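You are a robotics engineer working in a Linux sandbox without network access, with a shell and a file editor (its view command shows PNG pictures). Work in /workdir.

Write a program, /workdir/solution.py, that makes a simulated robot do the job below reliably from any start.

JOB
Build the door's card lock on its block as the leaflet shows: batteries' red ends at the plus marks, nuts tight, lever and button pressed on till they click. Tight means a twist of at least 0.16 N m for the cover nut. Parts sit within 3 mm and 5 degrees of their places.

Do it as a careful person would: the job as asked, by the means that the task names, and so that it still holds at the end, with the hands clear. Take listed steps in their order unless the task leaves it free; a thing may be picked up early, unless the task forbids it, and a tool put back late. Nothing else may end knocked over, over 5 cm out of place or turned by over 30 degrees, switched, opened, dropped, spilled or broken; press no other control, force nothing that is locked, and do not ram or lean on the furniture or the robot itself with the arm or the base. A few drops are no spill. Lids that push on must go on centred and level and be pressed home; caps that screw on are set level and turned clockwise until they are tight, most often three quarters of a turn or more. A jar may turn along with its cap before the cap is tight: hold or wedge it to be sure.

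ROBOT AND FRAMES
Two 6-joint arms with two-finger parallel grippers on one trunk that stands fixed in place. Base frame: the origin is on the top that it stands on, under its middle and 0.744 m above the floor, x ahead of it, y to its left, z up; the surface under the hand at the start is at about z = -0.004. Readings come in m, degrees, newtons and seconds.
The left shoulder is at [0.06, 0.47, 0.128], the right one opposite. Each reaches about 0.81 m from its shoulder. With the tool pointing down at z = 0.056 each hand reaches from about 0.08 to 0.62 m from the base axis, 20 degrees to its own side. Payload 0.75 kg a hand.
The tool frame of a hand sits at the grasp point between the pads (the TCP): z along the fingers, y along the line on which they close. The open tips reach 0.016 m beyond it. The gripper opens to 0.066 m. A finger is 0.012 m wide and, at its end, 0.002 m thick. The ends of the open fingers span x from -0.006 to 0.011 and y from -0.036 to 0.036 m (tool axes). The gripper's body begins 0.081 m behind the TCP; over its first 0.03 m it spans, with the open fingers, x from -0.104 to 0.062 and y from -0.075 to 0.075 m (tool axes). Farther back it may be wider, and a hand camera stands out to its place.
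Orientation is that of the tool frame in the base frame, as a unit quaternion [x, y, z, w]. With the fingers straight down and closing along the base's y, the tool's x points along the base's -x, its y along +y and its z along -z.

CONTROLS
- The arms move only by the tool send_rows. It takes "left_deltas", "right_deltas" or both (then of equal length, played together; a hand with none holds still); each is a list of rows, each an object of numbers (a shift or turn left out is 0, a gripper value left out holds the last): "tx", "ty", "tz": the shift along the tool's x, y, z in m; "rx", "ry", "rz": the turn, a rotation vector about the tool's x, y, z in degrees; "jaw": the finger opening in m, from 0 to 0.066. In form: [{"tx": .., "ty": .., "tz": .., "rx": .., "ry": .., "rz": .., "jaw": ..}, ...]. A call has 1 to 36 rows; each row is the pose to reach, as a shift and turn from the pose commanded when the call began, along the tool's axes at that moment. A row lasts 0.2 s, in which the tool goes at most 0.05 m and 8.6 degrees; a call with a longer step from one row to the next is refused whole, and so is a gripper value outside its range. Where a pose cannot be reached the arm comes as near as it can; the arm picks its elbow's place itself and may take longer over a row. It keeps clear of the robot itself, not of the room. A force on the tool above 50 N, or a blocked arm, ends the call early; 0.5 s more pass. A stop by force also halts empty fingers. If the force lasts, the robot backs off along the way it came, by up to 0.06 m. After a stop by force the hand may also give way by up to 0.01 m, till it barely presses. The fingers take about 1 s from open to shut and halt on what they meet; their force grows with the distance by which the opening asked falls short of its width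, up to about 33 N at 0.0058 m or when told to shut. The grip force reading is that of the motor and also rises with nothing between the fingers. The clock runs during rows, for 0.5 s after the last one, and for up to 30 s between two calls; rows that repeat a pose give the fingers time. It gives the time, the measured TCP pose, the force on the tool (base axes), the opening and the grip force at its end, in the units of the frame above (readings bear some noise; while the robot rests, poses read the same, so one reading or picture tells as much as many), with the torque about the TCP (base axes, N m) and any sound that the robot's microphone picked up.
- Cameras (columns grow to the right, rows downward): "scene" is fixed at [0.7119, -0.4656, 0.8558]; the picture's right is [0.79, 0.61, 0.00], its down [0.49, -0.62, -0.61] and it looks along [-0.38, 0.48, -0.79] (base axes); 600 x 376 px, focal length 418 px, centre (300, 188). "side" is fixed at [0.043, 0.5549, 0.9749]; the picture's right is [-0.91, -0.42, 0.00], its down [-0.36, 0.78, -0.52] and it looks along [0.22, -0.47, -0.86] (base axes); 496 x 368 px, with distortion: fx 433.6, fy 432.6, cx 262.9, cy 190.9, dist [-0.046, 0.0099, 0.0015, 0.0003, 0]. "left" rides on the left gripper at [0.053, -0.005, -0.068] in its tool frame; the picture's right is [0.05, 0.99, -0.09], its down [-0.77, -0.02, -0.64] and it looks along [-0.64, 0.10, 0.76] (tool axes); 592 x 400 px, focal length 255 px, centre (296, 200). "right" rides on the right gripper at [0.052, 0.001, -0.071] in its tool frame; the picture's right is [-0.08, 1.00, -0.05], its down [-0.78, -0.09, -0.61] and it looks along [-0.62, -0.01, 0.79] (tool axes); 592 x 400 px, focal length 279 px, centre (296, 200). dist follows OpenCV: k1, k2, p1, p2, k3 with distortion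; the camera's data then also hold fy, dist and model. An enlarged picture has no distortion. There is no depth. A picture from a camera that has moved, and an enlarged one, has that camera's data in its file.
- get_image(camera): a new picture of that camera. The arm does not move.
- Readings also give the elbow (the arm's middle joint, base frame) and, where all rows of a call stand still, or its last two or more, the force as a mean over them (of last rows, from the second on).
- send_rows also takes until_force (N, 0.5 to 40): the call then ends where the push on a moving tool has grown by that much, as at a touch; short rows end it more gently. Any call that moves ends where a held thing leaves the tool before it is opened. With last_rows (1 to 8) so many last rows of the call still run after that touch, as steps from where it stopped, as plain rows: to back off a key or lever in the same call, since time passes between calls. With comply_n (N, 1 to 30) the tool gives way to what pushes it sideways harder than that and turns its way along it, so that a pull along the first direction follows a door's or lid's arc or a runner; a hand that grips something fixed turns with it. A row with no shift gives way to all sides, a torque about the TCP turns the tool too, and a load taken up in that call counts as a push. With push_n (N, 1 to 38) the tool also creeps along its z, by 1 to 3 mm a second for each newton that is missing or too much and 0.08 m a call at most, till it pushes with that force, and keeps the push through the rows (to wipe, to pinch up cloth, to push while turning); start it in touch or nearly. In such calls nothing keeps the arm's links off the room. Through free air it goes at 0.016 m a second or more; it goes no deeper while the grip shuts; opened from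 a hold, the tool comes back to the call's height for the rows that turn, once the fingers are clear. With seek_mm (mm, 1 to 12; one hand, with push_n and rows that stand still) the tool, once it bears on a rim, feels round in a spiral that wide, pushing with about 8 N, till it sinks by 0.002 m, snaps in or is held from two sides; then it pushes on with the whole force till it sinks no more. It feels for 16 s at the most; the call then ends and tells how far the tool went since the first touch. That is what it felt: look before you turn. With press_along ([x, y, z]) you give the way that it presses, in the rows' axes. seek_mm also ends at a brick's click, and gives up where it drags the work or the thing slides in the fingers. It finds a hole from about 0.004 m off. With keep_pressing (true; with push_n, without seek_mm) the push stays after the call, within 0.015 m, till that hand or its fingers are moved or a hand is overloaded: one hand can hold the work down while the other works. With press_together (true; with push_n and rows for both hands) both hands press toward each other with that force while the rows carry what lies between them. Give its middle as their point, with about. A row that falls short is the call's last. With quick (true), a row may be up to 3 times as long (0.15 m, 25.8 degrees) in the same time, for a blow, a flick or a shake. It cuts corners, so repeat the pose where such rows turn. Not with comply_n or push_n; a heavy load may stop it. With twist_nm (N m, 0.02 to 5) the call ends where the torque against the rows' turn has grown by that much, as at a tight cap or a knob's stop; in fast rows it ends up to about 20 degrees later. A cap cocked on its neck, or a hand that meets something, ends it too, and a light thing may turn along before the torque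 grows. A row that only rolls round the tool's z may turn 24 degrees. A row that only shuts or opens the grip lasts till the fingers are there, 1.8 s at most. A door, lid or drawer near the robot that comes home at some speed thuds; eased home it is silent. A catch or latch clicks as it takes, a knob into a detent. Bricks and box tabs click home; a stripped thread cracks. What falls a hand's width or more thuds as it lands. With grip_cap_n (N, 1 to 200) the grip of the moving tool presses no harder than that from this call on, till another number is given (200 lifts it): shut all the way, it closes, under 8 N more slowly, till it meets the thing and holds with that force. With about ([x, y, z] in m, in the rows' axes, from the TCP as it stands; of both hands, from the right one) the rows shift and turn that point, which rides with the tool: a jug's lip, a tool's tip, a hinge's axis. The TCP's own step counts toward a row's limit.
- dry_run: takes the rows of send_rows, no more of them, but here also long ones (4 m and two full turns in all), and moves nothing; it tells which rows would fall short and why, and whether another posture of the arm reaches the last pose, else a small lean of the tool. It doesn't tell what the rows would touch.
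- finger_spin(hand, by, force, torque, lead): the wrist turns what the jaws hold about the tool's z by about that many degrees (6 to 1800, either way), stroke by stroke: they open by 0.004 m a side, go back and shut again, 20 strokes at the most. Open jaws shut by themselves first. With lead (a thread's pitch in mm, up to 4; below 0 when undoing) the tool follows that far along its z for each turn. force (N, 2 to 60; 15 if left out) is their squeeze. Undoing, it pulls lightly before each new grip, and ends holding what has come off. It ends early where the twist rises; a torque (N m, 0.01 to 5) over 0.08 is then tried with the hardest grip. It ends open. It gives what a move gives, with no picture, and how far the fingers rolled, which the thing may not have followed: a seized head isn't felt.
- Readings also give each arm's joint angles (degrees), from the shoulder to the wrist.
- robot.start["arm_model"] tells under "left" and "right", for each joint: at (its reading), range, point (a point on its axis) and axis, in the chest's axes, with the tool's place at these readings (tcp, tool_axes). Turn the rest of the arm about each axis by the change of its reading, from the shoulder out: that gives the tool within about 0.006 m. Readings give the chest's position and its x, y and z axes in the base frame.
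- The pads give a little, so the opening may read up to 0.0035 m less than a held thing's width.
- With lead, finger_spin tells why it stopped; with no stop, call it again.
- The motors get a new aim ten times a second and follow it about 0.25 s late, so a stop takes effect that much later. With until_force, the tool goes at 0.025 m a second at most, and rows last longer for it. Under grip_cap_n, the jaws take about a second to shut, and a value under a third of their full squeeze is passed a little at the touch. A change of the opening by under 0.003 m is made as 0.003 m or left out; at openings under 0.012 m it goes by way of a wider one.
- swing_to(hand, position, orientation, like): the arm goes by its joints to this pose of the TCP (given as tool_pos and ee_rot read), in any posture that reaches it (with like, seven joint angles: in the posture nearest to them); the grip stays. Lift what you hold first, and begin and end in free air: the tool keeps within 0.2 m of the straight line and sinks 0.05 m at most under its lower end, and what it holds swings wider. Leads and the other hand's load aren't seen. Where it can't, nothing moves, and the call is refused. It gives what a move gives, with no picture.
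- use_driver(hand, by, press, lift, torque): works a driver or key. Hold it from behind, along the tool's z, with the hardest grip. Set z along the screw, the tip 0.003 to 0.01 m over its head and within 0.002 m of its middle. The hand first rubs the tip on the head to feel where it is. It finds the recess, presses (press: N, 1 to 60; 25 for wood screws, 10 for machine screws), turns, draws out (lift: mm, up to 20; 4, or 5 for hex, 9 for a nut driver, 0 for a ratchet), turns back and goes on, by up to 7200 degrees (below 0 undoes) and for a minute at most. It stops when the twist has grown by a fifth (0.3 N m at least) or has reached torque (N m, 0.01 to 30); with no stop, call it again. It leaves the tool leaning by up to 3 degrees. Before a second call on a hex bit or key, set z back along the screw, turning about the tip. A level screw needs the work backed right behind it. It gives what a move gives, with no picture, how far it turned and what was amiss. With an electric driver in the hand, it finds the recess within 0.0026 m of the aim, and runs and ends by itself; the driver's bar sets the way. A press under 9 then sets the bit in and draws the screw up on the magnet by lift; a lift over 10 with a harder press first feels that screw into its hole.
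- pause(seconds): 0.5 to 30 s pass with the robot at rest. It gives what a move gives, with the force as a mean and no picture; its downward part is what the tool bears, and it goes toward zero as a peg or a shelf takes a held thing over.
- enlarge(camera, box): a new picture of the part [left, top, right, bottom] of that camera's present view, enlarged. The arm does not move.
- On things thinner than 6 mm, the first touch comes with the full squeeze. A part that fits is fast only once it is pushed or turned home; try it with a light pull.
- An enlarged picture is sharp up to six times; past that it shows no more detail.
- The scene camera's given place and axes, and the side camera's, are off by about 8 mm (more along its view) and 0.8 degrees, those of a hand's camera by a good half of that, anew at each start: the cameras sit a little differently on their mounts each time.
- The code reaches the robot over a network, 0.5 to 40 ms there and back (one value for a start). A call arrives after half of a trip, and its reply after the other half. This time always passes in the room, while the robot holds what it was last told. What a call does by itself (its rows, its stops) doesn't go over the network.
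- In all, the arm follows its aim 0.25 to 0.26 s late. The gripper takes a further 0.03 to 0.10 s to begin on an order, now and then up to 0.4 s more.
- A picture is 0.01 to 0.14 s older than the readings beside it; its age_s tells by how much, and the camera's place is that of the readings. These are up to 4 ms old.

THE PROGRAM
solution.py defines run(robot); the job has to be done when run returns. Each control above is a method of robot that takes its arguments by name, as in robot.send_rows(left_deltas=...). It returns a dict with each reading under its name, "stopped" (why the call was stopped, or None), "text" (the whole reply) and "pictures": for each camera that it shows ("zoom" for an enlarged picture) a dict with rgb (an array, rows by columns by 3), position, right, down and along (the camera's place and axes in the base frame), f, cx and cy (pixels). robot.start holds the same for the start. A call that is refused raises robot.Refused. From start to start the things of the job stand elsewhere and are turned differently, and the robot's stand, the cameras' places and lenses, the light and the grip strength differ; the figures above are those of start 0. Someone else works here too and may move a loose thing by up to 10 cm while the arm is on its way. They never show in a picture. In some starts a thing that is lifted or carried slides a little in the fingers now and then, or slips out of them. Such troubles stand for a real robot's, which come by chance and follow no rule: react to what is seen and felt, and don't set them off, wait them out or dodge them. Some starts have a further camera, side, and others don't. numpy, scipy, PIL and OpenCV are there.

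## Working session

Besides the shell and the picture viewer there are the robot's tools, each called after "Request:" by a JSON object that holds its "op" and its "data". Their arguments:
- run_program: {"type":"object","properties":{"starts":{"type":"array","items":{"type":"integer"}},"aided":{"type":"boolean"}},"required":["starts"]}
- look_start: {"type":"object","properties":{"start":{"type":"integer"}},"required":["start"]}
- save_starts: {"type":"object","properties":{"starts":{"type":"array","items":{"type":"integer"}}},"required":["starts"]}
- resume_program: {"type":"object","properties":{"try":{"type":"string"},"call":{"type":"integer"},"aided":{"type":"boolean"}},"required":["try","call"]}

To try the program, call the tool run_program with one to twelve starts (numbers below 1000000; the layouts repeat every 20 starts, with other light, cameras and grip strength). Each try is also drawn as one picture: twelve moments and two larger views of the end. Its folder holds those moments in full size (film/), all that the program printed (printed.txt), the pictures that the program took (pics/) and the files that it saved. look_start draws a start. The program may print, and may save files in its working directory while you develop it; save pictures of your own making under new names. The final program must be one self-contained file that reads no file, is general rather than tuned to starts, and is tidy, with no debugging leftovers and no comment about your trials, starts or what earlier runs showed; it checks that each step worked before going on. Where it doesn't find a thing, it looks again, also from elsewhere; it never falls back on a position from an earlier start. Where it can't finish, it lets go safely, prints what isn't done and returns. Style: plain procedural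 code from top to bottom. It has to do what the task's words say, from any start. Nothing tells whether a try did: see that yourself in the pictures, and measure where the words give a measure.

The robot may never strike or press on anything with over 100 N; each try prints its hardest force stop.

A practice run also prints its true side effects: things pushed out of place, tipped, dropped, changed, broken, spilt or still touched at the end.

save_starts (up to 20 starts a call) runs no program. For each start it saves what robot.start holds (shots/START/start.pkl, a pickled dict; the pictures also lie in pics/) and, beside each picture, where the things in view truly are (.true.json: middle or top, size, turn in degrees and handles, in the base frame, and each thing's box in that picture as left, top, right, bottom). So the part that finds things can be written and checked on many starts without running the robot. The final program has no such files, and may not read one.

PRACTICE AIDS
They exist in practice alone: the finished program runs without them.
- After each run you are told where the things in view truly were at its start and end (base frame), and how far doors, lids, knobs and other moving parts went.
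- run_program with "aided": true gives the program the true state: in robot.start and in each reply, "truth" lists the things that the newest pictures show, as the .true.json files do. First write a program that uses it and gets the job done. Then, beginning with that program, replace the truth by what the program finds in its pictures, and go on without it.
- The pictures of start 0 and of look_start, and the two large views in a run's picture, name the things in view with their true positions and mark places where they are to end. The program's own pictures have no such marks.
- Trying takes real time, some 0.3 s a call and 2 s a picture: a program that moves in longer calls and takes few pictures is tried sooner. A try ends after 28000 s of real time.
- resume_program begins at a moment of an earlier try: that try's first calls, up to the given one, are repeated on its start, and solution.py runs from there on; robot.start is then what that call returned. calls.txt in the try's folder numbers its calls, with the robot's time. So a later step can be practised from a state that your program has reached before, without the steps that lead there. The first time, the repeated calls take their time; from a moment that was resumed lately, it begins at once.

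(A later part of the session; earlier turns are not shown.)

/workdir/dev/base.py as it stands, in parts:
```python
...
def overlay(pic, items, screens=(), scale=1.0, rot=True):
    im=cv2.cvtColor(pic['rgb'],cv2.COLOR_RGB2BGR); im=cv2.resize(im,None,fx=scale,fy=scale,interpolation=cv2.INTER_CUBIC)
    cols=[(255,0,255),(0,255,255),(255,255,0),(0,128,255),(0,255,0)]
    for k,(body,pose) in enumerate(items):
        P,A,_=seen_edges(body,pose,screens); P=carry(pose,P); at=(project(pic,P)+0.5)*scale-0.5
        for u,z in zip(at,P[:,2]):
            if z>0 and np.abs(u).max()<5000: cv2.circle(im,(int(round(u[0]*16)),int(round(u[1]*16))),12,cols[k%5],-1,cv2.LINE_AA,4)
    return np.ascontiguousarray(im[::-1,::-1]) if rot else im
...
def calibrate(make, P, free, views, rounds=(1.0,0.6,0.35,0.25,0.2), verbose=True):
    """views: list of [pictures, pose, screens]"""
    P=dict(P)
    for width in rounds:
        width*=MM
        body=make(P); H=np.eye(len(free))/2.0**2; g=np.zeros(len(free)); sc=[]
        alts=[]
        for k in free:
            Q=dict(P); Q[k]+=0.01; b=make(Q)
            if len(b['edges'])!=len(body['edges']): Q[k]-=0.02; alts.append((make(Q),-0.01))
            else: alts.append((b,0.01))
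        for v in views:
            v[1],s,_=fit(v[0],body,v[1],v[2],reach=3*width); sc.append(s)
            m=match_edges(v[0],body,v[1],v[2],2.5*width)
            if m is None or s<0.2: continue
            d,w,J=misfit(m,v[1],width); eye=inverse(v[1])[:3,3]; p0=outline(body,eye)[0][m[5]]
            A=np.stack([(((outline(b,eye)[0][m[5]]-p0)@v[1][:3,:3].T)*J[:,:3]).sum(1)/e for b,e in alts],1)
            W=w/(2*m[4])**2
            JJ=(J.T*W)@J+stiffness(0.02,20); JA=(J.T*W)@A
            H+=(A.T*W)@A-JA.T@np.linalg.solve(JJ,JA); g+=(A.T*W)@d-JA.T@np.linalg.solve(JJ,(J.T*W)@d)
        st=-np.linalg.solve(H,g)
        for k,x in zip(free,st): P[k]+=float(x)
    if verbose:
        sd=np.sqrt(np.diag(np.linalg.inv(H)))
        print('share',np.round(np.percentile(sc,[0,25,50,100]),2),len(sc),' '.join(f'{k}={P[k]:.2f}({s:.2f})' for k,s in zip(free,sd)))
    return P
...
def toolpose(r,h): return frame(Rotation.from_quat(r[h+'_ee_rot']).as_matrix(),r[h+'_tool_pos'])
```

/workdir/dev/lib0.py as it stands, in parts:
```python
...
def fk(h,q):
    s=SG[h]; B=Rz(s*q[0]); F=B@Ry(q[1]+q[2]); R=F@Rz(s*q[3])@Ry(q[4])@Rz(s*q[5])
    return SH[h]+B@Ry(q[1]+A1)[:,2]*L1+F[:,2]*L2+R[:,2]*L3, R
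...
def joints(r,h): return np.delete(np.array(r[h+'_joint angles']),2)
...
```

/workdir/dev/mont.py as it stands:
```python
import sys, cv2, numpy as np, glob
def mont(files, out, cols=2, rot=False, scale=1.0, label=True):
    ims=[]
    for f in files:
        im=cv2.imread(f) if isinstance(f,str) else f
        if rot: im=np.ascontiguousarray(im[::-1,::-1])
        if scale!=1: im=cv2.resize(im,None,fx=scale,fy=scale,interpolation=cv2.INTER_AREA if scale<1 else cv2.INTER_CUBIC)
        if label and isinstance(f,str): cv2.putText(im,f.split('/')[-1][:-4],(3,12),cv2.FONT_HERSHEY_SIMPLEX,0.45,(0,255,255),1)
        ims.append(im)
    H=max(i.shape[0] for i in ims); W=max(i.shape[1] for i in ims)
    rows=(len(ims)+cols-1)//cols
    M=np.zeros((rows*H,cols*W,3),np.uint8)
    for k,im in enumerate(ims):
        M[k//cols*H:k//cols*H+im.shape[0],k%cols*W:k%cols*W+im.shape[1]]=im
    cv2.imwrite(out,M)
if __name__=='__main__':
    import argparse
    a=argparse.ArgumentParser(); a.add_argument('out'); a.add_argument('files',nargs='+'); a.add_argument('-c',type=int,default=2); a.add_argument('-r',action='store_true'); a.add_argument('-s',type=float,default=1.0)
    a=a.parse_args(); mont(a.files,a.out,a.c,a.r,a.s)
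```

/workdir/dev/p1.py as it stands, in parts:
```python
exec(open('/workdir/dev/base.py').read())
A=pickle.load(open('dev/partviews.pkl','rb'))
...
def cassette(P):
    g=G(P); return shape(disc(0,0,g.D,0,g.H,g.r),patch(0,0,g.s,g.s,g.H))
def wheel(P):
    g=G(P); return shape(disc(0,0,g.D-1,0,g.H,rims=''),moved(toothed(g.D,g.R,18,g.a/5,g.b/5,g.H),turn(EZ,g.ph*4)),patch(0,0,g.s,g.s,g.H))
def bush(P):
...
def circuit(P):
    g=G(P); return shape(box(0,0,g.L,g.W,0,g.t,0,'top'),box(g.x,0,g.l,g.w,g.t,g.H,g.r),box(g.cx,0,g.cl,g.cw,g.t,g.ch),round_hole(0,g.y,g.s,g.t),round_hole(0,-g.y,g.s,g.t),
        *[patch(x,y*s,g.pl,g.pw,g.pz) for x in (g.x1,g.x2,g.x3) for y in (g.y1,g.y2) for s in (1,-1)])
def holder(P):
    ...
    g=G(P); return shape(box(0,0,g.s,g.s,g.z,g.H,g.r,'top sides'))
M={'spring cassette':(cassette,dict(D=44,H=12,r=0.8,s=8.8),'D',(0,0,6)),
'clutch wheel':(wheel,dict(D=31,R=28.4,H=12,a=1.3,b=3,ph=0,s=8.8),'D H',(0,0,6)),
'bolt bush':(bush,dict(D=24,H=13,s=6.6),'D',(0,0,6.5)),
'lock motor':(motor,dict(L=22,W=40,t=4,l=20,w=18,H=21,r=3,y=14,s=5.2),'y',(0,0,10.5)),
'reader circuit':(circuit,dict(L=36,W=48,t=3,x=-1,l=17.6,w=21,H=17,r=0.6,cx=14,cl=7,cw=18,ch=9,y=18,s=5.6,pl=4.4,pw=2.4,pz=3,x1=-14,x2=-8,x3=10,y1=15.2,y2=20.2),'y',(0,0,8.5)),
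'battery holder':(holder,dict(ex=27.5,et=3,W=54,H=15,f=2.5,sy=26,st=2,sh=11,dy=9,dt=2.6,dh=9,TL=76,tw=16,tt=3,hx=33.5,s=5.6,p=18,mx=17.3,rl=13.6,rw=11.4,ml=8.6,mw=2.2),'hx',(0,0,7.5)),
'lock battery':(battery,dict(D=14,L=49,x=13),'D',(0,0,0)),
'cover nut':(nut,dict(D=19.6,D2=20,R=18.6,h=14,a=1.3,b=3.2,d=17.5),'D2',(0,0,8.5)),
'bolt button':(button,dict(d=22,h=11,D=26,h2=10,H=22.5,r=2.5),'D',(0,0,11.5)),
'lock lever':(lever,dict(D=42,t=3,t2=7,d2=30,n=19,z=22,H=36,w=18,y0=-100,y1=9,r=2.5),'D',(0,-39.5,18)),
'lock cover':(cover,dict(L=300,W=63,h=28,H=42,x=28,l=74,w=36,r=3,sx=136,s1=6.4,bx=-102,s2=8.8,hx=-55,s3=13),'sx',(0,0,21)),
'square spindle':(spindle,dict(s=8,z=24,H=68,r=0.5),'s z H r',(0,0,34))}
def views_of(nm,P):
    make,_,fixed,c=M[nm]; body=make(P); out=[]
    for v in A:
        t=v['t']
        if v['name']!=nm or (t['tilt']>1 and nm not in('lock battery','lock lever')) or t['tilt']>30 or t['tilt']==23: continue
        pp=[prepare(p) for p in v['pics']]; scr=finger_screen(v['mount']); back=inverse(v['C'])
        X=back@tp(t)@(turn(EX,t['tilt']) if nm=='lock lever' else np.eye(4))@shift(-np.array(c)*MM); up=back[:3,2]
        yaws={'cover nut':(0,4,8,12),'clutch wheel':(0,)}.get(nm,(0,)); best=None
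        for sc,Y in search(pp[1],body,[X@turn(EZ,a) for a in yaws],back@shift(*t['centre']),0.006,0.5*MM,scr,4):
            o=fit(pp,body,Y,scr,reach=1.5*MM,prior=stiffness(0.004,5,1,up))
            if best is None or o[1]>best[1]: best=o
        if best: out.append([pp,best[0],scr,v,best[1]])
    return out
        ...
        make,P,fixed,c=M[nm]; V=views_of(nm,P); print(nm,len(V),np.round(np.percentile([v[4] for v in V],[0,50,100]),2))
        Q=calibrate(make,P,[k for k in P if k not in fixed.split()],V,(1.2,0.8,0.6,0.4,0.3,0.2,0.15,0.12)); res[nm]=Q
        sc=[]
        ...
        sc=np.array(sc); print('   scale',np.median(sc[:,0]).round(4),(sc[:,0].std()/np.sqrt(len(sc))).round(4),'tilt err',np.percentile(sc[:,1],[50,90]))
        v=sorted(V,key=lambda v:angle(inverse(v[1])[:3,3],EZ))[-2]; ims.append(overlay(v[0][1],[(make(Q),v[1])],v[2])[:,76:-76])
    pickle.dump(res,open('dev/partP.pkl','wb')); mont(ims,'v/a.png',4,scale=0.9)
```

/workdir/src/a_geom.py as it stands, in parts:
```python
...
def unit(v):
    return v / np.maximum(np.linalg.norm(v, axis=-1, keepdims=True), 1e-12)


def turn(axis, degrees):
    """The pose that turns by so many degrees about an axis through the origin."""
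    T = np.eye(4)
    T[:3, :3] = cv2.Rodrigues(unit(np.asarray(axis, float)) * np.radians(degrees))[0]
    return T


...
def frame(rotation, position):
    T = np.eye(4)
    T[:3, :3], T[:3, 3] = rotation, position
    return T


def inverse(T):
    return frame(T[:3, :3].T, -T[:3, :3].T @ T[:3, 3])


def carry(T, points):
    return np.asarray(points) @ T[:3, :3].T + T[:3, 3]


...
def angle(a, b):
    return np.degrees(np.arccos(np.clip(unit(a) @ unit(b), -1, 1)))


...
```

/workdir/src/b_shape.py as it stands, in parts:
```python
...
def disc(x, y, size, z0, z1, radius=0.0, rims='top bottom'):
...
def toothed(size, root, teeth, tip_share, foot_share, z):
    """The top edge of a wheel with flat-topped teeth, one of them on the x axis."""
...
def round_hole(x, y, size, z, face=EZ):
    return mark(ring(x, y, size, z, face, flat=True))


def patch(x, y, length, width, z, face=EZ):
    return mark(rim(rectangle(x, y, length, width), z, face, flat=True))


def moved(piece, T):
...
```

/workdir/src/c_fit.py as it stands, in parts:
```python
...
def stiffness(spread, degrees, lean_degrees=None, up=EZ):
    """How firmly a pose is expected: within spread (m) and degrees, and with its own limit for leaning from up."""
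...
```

View /workdir/v/a.png

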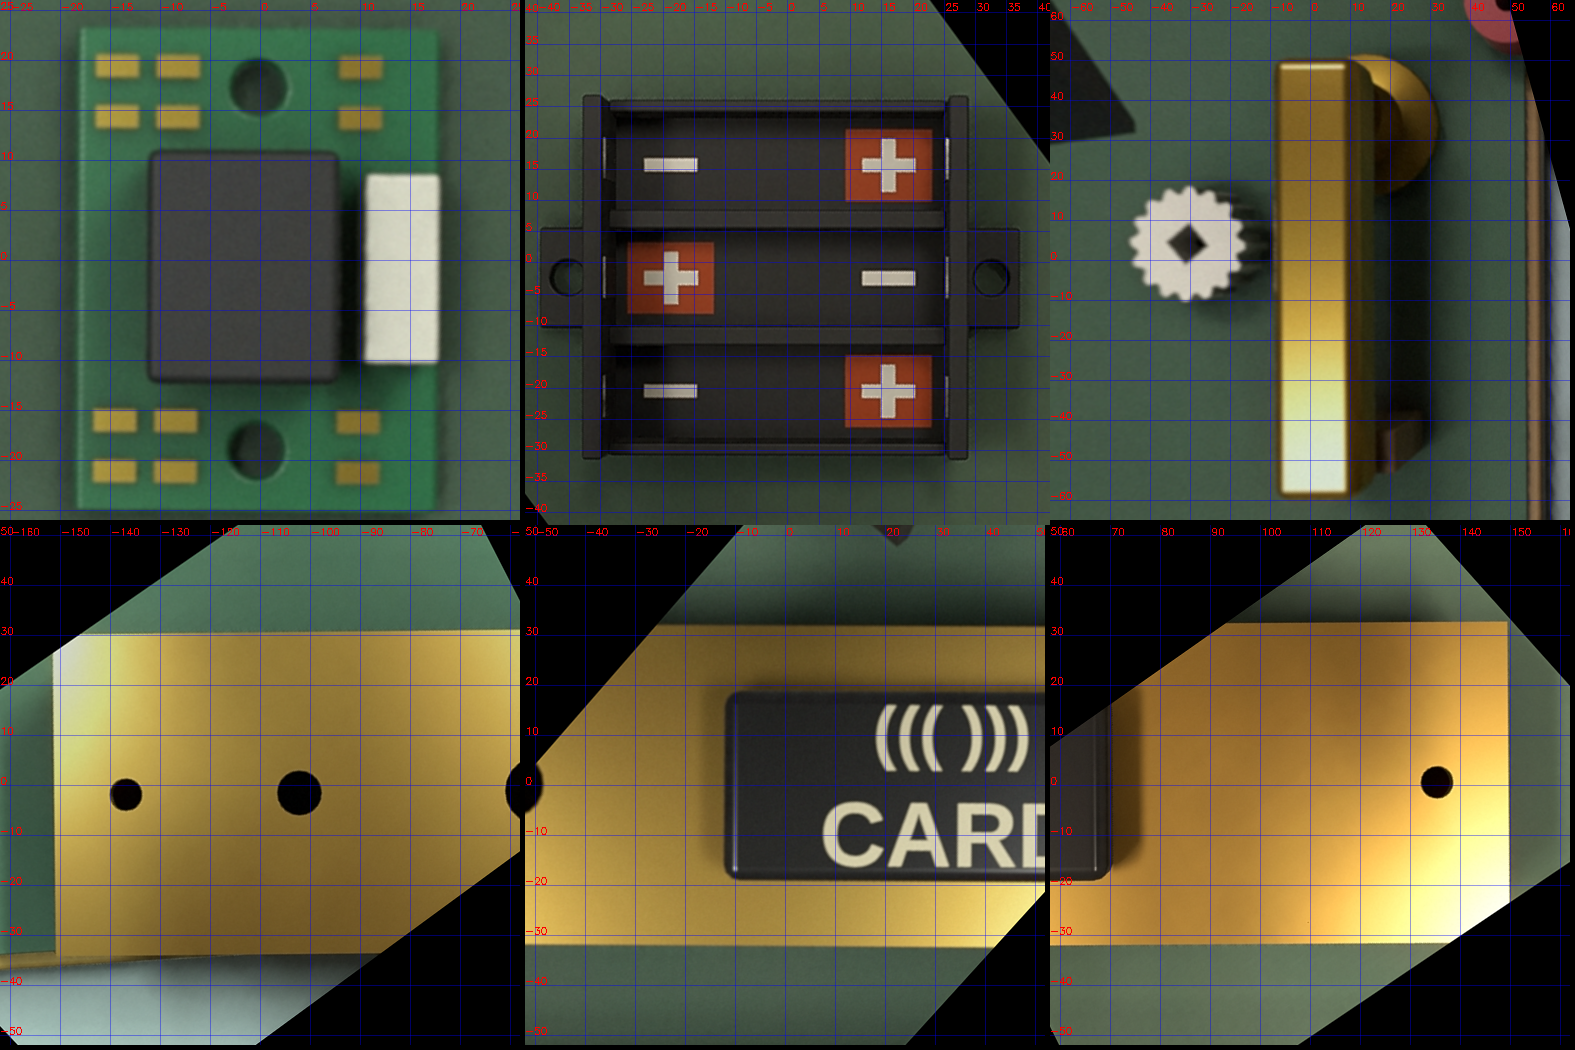

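```bash
cd /workdir && python3 - <<'E'
s=open('dev/base.py').read()
s=s.replace("v[1],s,_=fit(v[0],body,v[1],v[2],reach=3*width); sc.append(s)","pr,ex=(v[3]['prior'],v[3]['expected']) if isinstance(v[3],dict) and 'prior' in v[3] else (stiffness(0.02,20),v[1])\n            v[1],s,_=fit(v[0],body,v[1],v[2],reach=3*width,prior=pr,expected=ex); sc.append(s)")
s=s.replace("JJ=(J.T*W)@J+stiffness(0.02,20)","JJ=(J.T*W)@J+pr").replace("np.linalg.solve(JJ,(J.T*W)@d)","np.linalg.solve(JJ,(J.T*W)@d-pr@gap(v[1],ex))")
open('dev/base.py','w').write(s)
s=open('dev/p1.py').read()
s=s.replace("        if best: out.append(","        v['expected']=X; v['prior']=stiffness(0.0006,10,0.2 if nm!='lock lever' else 0.6,up) if nm!='lock battery' else stiffness(0.0006,1)\n        if best: out.append(")
s=s.replace("[k for k in P if k not in fixed.split()]","[k for k in P if k not in fixed.split() or not k in ('H','s','z','r') or nm!='square spindle' and 0] if 0 else [k for k in P if k not in ('a','b','ph','pz','z')]")
s=s.replace("moved(toothed(g.D,g.R,18,g.a/5,g.b/5,g.H),turn(EZ,g.ph*4))","moved(toothed(g.D,g.R,18,g.a/5,g.b/5,g.H),turn(EZ,g.ph))").replace("dict(D=31,R=28.4,H=12,a=1.3,b=3,ph=0,s=8.8)","dict(D=32,R=28.4,H=12,a=1.0,b=3,ph=10,s=8.8)")
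s=s.replace("(turn(EX,t['tilt'])","(turn(EX,t['tilt'])").replace("round_hole(0,-g.y,g.s,g.t),\n        *[patch(x,y*s,g.pl,g.pw,g.pz)","round_hole(0,-g.y,g.s,g.t),\n        *[patch(x,y*s,g.pl,g.pw,g.t+0.9)")
s=s.replace("v=sorted(V,key=lambda v:angle(inverse(v[1])[:3,3],EZ))[-2]","v=sorted(V,key=lambda v:angle(inverse(v[1])[:3,3],EZ))[-2 if nm!='clutch wheel' else 0]")
open('dev/p1.py','w').write(s)
E
rm v/a.png; time python3 dev/p1.py
```

```text
spring cassette 16 [0.55 0.63 0.83]
share [0.05 0.1  0.2  0.73] 16 D=42.73(0.11) H=12.36(0.20) r=0.55(0.21) s=8.68(0.06)
   scale 1.0 0.0001 tilt err [0.01 0.03]
clutch wheel 16 [0.37 0.42 0.45]
share [0.05 0.15 0.38 0.44] 16 D=32.21(0.11) R=28.33(0.15) H=11.79(0.46) s=8.73(0.05)
   scale 1.0 0.0 tilt err [0.02 0.03]
bolt bush 16 [0.68 0.81 0.88]
share [0.02 0.03 0.4  0.92] 16 D=24.04(0.06) H=13.24(0.28) s=6.86(0.04)
   scale 1.0 0.0001 tilt err [0.01 0.03]
lock motor 12 [0.38 0.49 0.62]
share [0.14 0.3  0.65 0.81] 12 L=21.77(0.06) W=39.89(0.07) t=5.88(0.13) l=21.53(0.19) w=18.69(0.12) H=20.87(0.21) r=3.43(0.31) y=14.14(0.04) s=5.64(0.05)
   scale 1.0002 0.0001 tilt err [0.02 0.03]
reader circuit 16 [0.46 0.53 0.62]
share [0.27 0.72 0.75 0.88] 16 L=35.11(0.07) W=47.22(0.09) t=6.08(0.32) x=-2.02(0.03) l=17.75(0.07) w=21.79(0.08) H=18.83(0.32) r=0.97(0.14) cx=13.41(0.03) cl=6.71(0.04) cw=17.62(0.06) ch=12.84(0.32) y=17.85(0.04) s=5.84(0.04) pl=4.07(0.02) pw=2.09(0.02) x1=-13.85(0.04) x2=-7.92(0.03) x3=9.90(0.03) y1=14.84(0.03) y2=19.79(0.04)
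   scale 1.0009 0.0011 tilt err [0.06 0.13]
battery holder 12 [0.45 0.48 0.63]
share [0.44 0.59 0.64 0.71] 12 ex=27.18(0.04) et=2.58(0.04) W=53.94(0.10) H=15.64(0.15) f=4.09(0.14) sy=26.13(0.04) st=1.57(0.04) sh=10.67(0.14) dy=8.87(0.02) dt=2.44(0.04) dh=10.41(0.14) TL=75.58(0.11) tw=15.01(0.09) tt=3.41(0.15) hx=33.43(0.06) s=6.14(0.07) p=17.76(0.03) mx=17.16(0.03) rl=13.55(0.05) rw=11.15(0.06) ml=8.36(0.08) mw=2.19(0.05)
   scale 1.0009 0.0015 tilt err [0.11 0.16]
lock battery 22 [0.55 0.68 0.73]
share [0.17 0.35 0.66 0.8 ] 22 D=14.04(0.03) L=48.90(0.07) x=12.54(0.04)
   scale 0.9999 0.0001 tilt err [0.12 0.4 ]
cover nut 32 [0.36 0.58 0.71]
share [0.06 0.1  0.47 0.88] 32 D=19.79(0.07) D2=20.12(0.04) R=19.17(0.04) h=14.10(0.16) d=17.85(0.04)
   scale 1.0001 0.0002 tilt err [0.02 0.07]
bolt button 12 [0.34 0.42 0.57]
share [0.06 0.1  0.17 0.51] 12 d=22.42(0.31) h=11.71(2.00) D=25.42(0.16) h2=9.26(1.05) H=24.79(0.98) r=4.48(1.28)
   scale 1.0 0.0 tilt err [0.01 0.02]
lock lever 16 [0.21 0.26 0.39]
share [0.08 0.2  0.27 0.39] 16 D=41.38(0.16) t=2.58(0.26) t2=6.98(0.31) d2=27.75(0.33) n=19.84(0.19) H=33.54(0.36) w=18.12(0.18) y0=-100.26(0.21) y1=8.62(0.17) r=-0.74(0.42)
   scale 1.0004 0.0003 tilt err [15.91 16.05]
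lock cover 36 [0.28 0.65 0.89]
share [0.06 0.53 0.71 0.92] 36 L=300.04(0.25) W=63.20(0.07) h=30.81(0.16) H=41.40(0.25) x=28.27(0.10) l=75.89(0.24) w=35.88(0.09) r=2.44(0.30) sx=135.89(0.12) s1=6.39(0.04) bx=-101.80(0.11) s2=8.77(0.06) hx=-54.71(0.10) s3=13.33(0.05)
   scale 1.0001 0.0003 tilt err [0.04 0.12]
square spindle 12 [0.54 0.69 0.76]
share [0.03 0.13 0.42 0.72] 12 s=7.35(0.31) H=67.96(0.53) r=-0.43(0.60)
   scale 1.0 0.0 tilt err [0.04 0.09]
real	0m31.721s
user	0m31.333s
sys	0m0.521s
```

View /workdir/v/a.png

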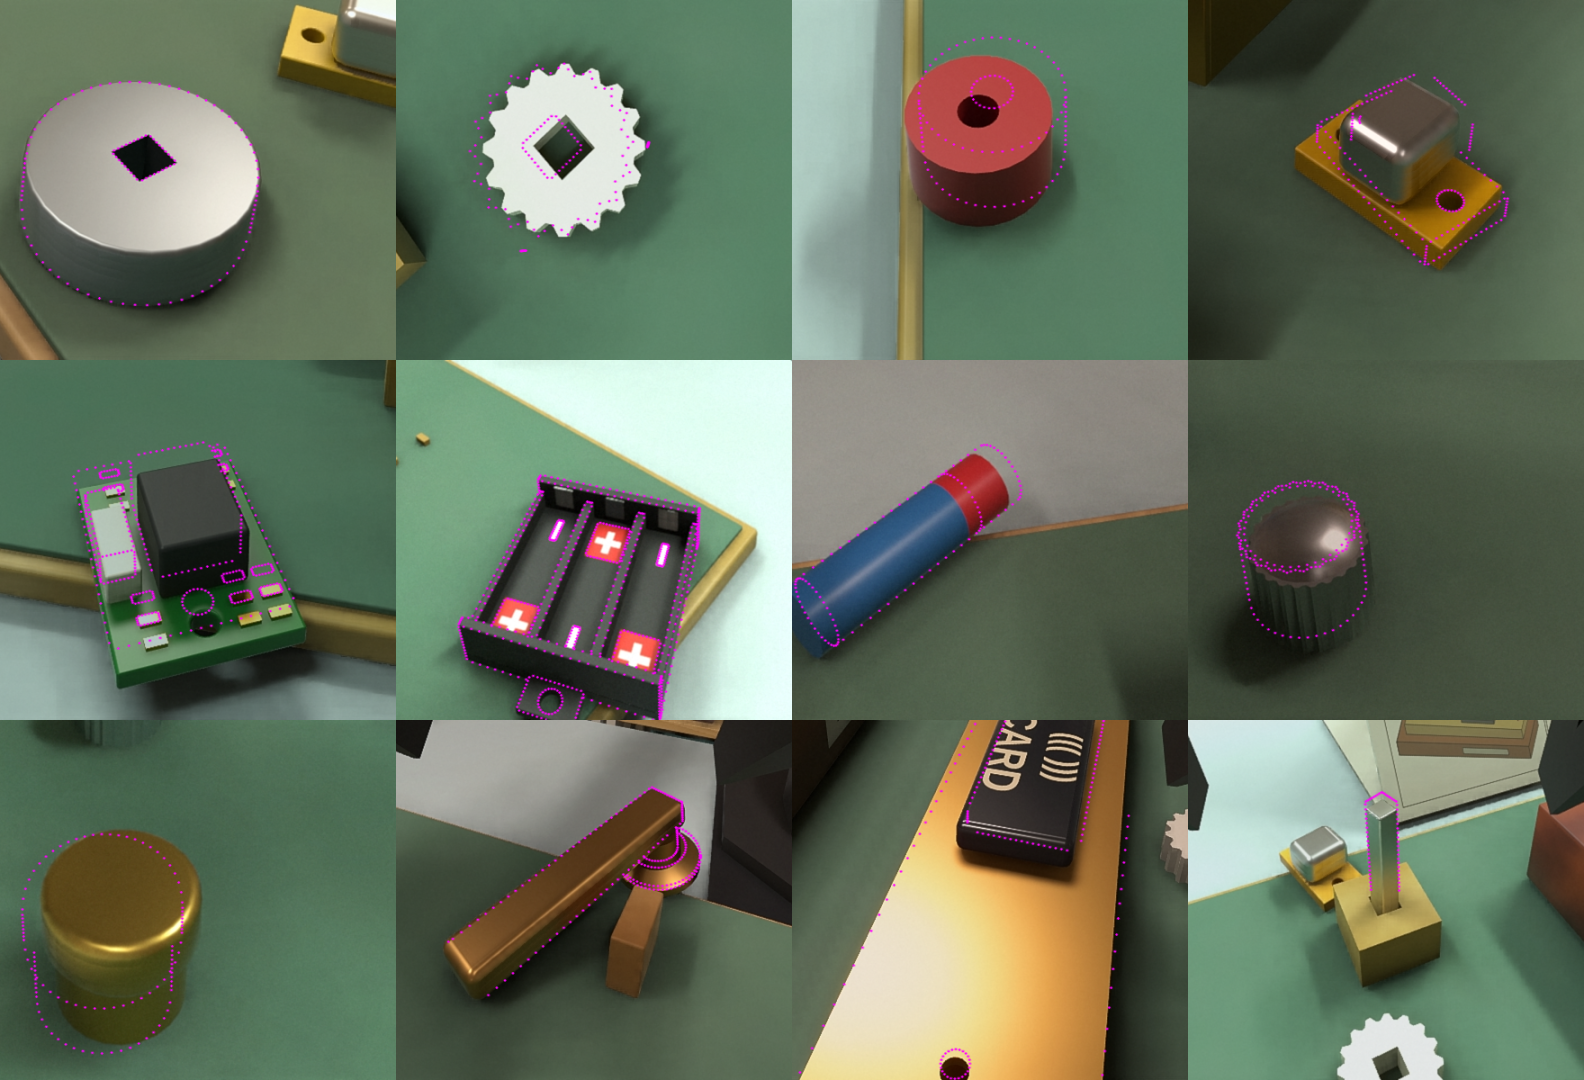

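```bash
cd /workdir && cat > dev/t.py <<'E'
exec(open('/workdir/dev/base.py').read())
from lib0 import fk,joints
for st in (2,8,13,6,0,19):
    s,S,V,T=pickle.load(open(f'runs/013_start{st}/parts.pkl','rb'))
    G=np.array([gap(frame(*fk(v[2],joints(v[3],v[2]))[::-1]),toolpose(v[3],v[2])) for v in V])*[1e3,1e3,1e3,57,57,57]
    print(st,s['chest position'],np.array(s['chest axes']).ravel().tolist(),G.mean(0),G.std(0))
print(s['arm_model']['left'].keys() if isinstance(s['arm_model']['left'],dict) else s['arm_model']['left'])
E
python3 dev/t.py; cat > dev/t.py <<'E'
exec(open('/workdir/dev/p1.py').read().split("if __name__")[0])
for nm in ('bolt bush','reader circuit','lock battery','battery holder'):
    make,P,fixed,c=M[nm]; V=views_of(nm,P)
    for st in (2,8,13,6):
        E=np.array([(carry(v[3]['C']@v[1],np.array(c)*MM)-v[3]['t']['centre'])*1000 for v in V if v[3]['st']==st]).reshape(-1,3)
        if len(E): print(nm,st,E.mean(0),E.std(0))
E
python3 dev/t.py
```

```text
2 [0.0001, -0.0002, 0.1279] [1.0, 0.0, 0.0, 0.0, 1.0, 0.0, 0.0, 0.0, 1.0] [-0.39  0.06  0.09 -0.01 -0.02 -0.  ] [0.25 0.32 0.28 0.06 0.06 0.08]
8 [-0.0002, 0.0002, 0.128] [1.0, -0.0003, 0.0, 0.0003, 1.0, 0.0, 0.0, 0.0, 1.0] [-0.36  0.01  0.04 -0.    0.01  0.  ] [0.27 0.39 0.25 0.06 0.06 0.06]
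13 [-0.0002, 0.0, 0.1279] [1.0, -0.0002, 0.0, 0.0002, 1.0, 0.0, 0.0, 0.0, 1.0] [-0.32 -0.01  0.08  0.02 -0.01 -0.01] [0.2  0.36 0.25 0.05 0.06 0.08]
6 [-0.0, 0.0001, 0.1279] [1.0, 0.0003, 0.0, -0.0003, 1.0, 0.0, 0.0, 0.0, 1.0] [-0.25  0.02  0.   -0.    0.    0.  ] [0.24 0.37 0.32 0.08 0.06 0.07]
0 [0.0001, -0.0, 0.1279] [1.0, -0.0004, 0.0, 0.0004, 1.0, 0.0, 0.0, 0.0, 1.0] [-0.33  0.01  0.04  0.   -0.01  0.01] [0.26 0.31 0.21 0.06 0.06 0.08]
19 [0.0001, 0.0001, 0.128] [1.0, 0.0, 0.0, 0.0, 1.0, 0.0, 0.0, 0.0, 1.0] [-0.36 -0.06  0.06 -0.   -0.02  0.01] [0.21 0.36 0.28 0.08 0.06 0.09]
dict_keys(['at', 'range', 'point', 'axis', 'slides', 'tcp', 'tool_axes'])
bolt bush 2 [ 0.17 -0.67  0.45] [0.32 0.27 0.15]
bolt bush 8 [-1.2  -0.65  1.25] [0.27 0.29 0.15]
bolt bush 13 [-2.56  3.18 -1.54] [0.11 0.4  0.28]
bolt bush 6 [ 5.14 -1.64 -0.64] [0.19 0.77 0.29]
reader circuit 2 [ 1.37 -1.1  -0.03] [0.8  0.56 0.56]
reader circuit 8 [-0.46  0.69  0.68] [0.19 0.21 0.18]
reader circuit 13 [-3.07  1.54 -1.41] [0.34 0.86 0.79]
reader circuit 6 [ 4.18 -0.88 -1.26] [0.12 0.4  0.19]
lock battery 2 [-1.11 -0.66 -0.46] [0.57 0.54 0.27]
lock battery 8 [-1.15  0.79  0.23] [0.47 0.36 0.61]
lock battery 13 [ 1.86 -0.23 -0.46] [0.89 1.43 0.87]
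lock battery 6 [ 3.2  -0.16 -0.45] [0.47 2.65 0.78]
battery holder 2 [-0.56 -2.52 -0.67] [0.6  0.3  0.29]
battery holder 8 [-1.32  1.1   1.39] [0.25 0.68 0.41]
battery holder 13 [ 0.19  3.85 -1.46] [0.06 0.91 0.17]
```

```bash
cd /workdir && python3 - <<'E'
s=open('dev/p1.py').read()
s=s.replace("        if best: out.append(","        ray=unit(X[:3,3]); v['prior'][:3,:3]=np.eye(3)/0.01**2+np.outer(ray,ray)/0.0015**2\n        if best: out.append(")
s=s.replace("disc(0,0,g.D,0,g.H,g.r),patch(0,0,g.s,g.s,g.H))","disc(0,0,g.D,0,g.H-0.8,rims='bottom'),round_hole(0,0,g.d,g.H),patch(0,0,g.s,g.s,g.H))").replace("dict(D=44,H=12,r=0.8,s=8.8)","dict(D=44,H=12,d=42.6,s=8.8)")
s=s.replace("dict(L=22,W=40,t=4,l=20,w=18,H=21,r=3,y=14,s=5.2)","dict(L=22,W=40,t=6,l=21,w=18.5,H=21,r=3,y=14,s=5.6)")
s=s.replace("dict(L=36,W=48,t=3,x=-1,l=17.6,w=21,H=17,r=0.6,cx=14,cl=7,cw=18,ch=9,y=18,s=5.6,pl=4.4,pw=2.4,pz=3,","dict(L=35.5,W=48,t=4,x=-2,l=18,w=22,H=17,r=1,cx=13.5,cl=7,cw=18,ch=11,y=18,s=5.8,pl=4.2,pw=2.1,pz=3,").replace("box(0,0,g.L,g.W,0,g.t,0,'top'),box(g.x","box(0,0,g.L,g.W,0,g.t,0),box(g.x")
s=s.replace("L=300,W=63,h=28,H=42","L=300,W=63,h=30,H=42").replace("dict(D=19.6,D2=20,R=18.6,h=14,a=1.3,b=3.2,d=17.5)","dict(D=19.8,D2=20.1,R=19.1,h=14,a=1.3,b=3.2,d=17.8)")
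s=s.replace("yaws={'cover nut':(0,4,8,12),'clutch wheel':(0,)}","yaws={'cover nut':(0,4,8,12),'clutch wheel':(0,)}").replace("b=3,ph=10","b=3,ph=0")
open('dev/p1.py','w').write(s)
E
rm v/a.png; time python3 dev/p1.py
```

```text
spring cassette 16 [0.58 0.69 0.86]
share [0.59 0.66 0.7  0.87] 16 D=43.51(0.11) H=11.70(0.10) d=42.51(0.09) s=8.69(0.04)
   scale 1.0016 0.0012 tilt err [0.01 0.03]
clutch wheel 16 [0.37 0.41 0.46]
share [0.05 0.07 0.14 0.45] 16 D=27.65(0.30) R=24.71(0.32) H=35.75(1.91) s=7.63(0.10)
   scale 1.0 0.0003 tilt err [0.   0.02]
bolt bush 16 [0.68 0.81 0.88]
share [0.73 0.84 0.85 0.92] 16 D=24.00(0.05) H=13.10(0.10) s=6.85(0.03)
   scale 1.0007 0.0005 tilt err [0.01 0.02]
lock motor 12 [0.56 0.65 0.74]
share [0.6  0.67 0.72 0.8 ] 12 L=21.78(0.07) W=39.87(0.09) t=5.77(0.10) l=22.00(0.14) w=18.78(0.11) H=20.98(0.17) r=3.99(0.26) y=14.12(0.04) s=5.65(0.04)
   scale 1.0004 0.0014 tilt err [0.02 0.03]
reader circuit 16 [0.62 0.69 0.8 ]
share [0.67 0.73 0.75 0.87] 16 L=35.48(0.08) W=47.68(0.10) t=4.06(0.07) x=-2.03(0.03) l=17.98(0.07) w=22.00(0.08) H=16.92(0.10) r=0.97(0.13) cx=13.50(0.03) cl=6.77(0.04) cw=17.78(0.06) ch=10.87(0.08) y=18.03(0.04) s=5.88(0.04) pl=4.11(0.02) pw=2.12(0.02) x1=-14.01(0.04) x2=-8.02(0.03) x3=9.97(0.03) y1=14.98(0.03) y2=19.97(0.04)
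   scale 1.0024 0.0017 tilt err [0.03 0.06]
battery holder 12 [0.45 0.48 0.63]
share [0.6  0.64 0.67 0.72] 12 ex=27.20(0.06) et=2.58(0.04) W=54.08(0.14) H=15.46(0.14) f=3.81(0.13) sy=26.13(0.06) st=1.61(0.04) sh=10.37(0.13) dy=8.87(0.03) dt=2.44(0.04) dh=10.13(0.13) TL=75.40(0.16) tw=15.11(0.10) tt=3.28(0.14) hx=33.41(0.08) s=6.08(0.07) p=17.77(0.04) mx=17.14(0.04) rl=13.52(0.06) rw=11.16(0.06) ml=8.36(0.08) mw=2.18(0.05)
   scale 1.0024 0.0028 tilt err [0.05 0.11]
lock battery 22 [0.55 0.68 0.73]
share [0.58 0.76 0.78 0.83] 22 D=14.04(0.03) L=48.87(0.09) x=12.57(0.04)
   scale 0.9994 0.0009 tilt err [0.07 0.25]
cover nut 32 [0.41 0.7  0.87]
share [0.41 0.5  0.69 0.89] 32 D=19.82(0.06) D2=20.07(0.04) R=19.12(0.04) h=14.29(0.13) d=17.82(0.03)
   scale 1.0015 0.0009 tilt err [0.01 0.03]
bolt button 12 [0.34 0.42 0.57]
share [0.32 0.51 0.55 0.66] 12 d=21.75(0.19) h=11.69(2.00) D=25.69(0.09) h2=13.55(0.61) H=22.26(0.55) r=0.30(0.78)
   scale 1.0002 0.0007 tilt err [0.01 0.02]
lock lever 16 [0.21 0.26 0.39]
share [0.21 0.26 0.31 0.41] 16 D=41.23(0.13) t=3.93(0.17) t2=7.62(0.26) d2=29.21(0.37) n=19.81(0.20) H=35.05(0.31) w=18.19(0.16) y0=-99.46(0.27) y1=8.53(0.17) r=0.58(0.36)
   scale 1.0013 0.0011 tilt err [15.95 16.19]
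lock cover 36 [0.45 0.71 0.89]
share [0.49 0.73 0.77 0.93] 36 L=300.72(0.42) W=63.20(0.09) h=30.71(0.20) H=41.72(0.25) x=27.26(0.11) l=76.18(0.28) w=35.95(0.09) r=3.01(0.24) sx=136.23(0.20) s1=6.39(0.04) bx=-102.16(0.17) s2=8.76(0.05) hx=-55.13(0.14) s3=13.31(0.05)
   scale 0.9998 0.0005 tilt err [0.04 0.1 ]
square spindle 12 [0.54 0.69 0.76]
share [0.61 0.67 0.68 0.78] 12 s=7.58(0.26) H=68.72(1.83) r=0.16(0.47)
   scale 1.0 0.0003 tilt err [0.01 0.02]
real	0m30.077s
user	0m29.901s
sys	0m0.478s
```

View /workdir/v/a.png

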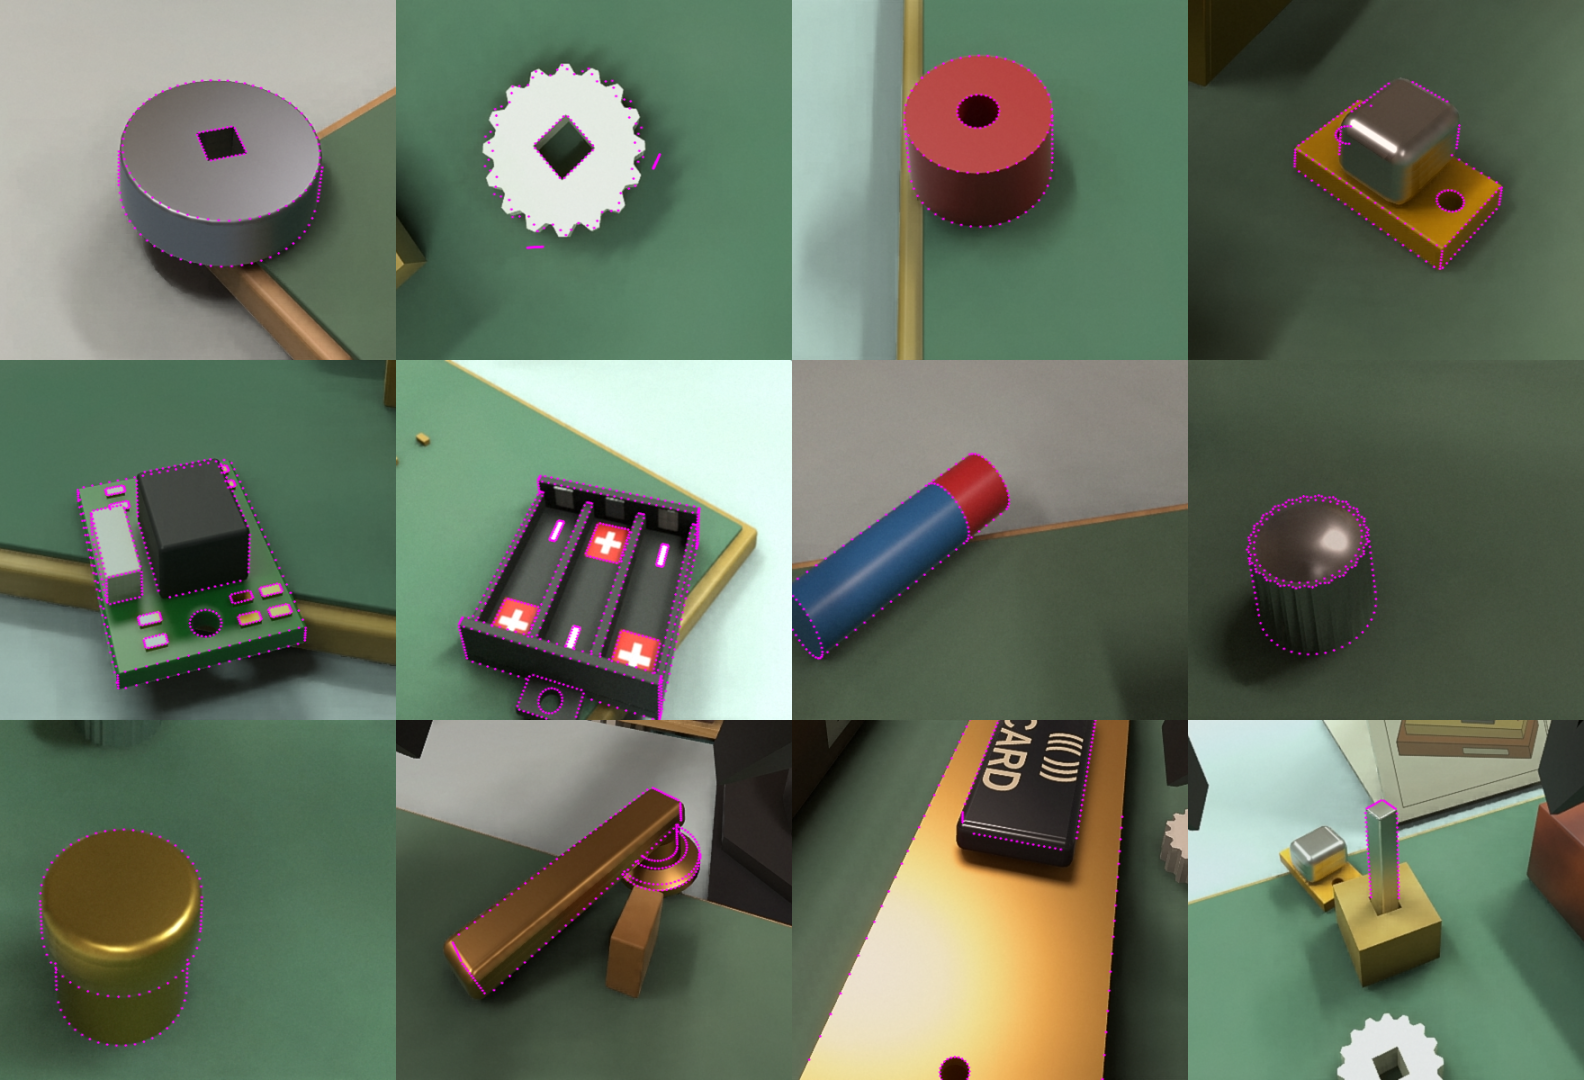

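```bash
cd /workdir && sed -i 's/toothed(g.D,g.R,18/toothed(g.D,g.R,16/; s/dict(D=32,R=28.4,H=12,a=1.0,b=3,ph=0,s=8.8)/dict(D=31.2,R=28,H=12,a=1.2,b=3,ph=0,s=8.8)/' dev/p1.py && cat > dev/t.py <<'E'
exec(open('/workdir/dev/p1.py').read().split("if __name__")[0])
nm='clutch wheel'; make,P,fixed,c=M[nm]; V=views_of(nm,P)
Q=calibrate(make,P,['D','R','s'],V,(0.6,0.4,0.3,0.2,0.15))
v=V[0]; ims=[cv2.resize(overlay(v[0][1],[(make(Q),v[1])],v[2])[66:-66,99:-99],(770,520),interpolation=cv2.INTER_CUBIC)]
nm='lock lever'; make,P,fixed,c=M[nm]; P=dict(D=42,t=4,t2=8,d2=29,n=20,z=22,H=36,w=18.5,y0=-100,y1=9,r=3); V=views_of(nm,P)
V.sort(key=lambda v:angle(inverse(v[1])[:3,3]-(0,0,0.02),EZ))
for v in (V[2],V[-1],V[-3]): ims.append(overlay(v[0][1],[(make(P),v[1])],v[2],scale=1.3))
mont(ims,'v/a.png',2)
E
python3 dev/t.py
```

```text
share [0.65 0.68 0.71 0.79] 16 D=32.18(0.07) R=28.25(0.07) s=8.71(0.04)
```

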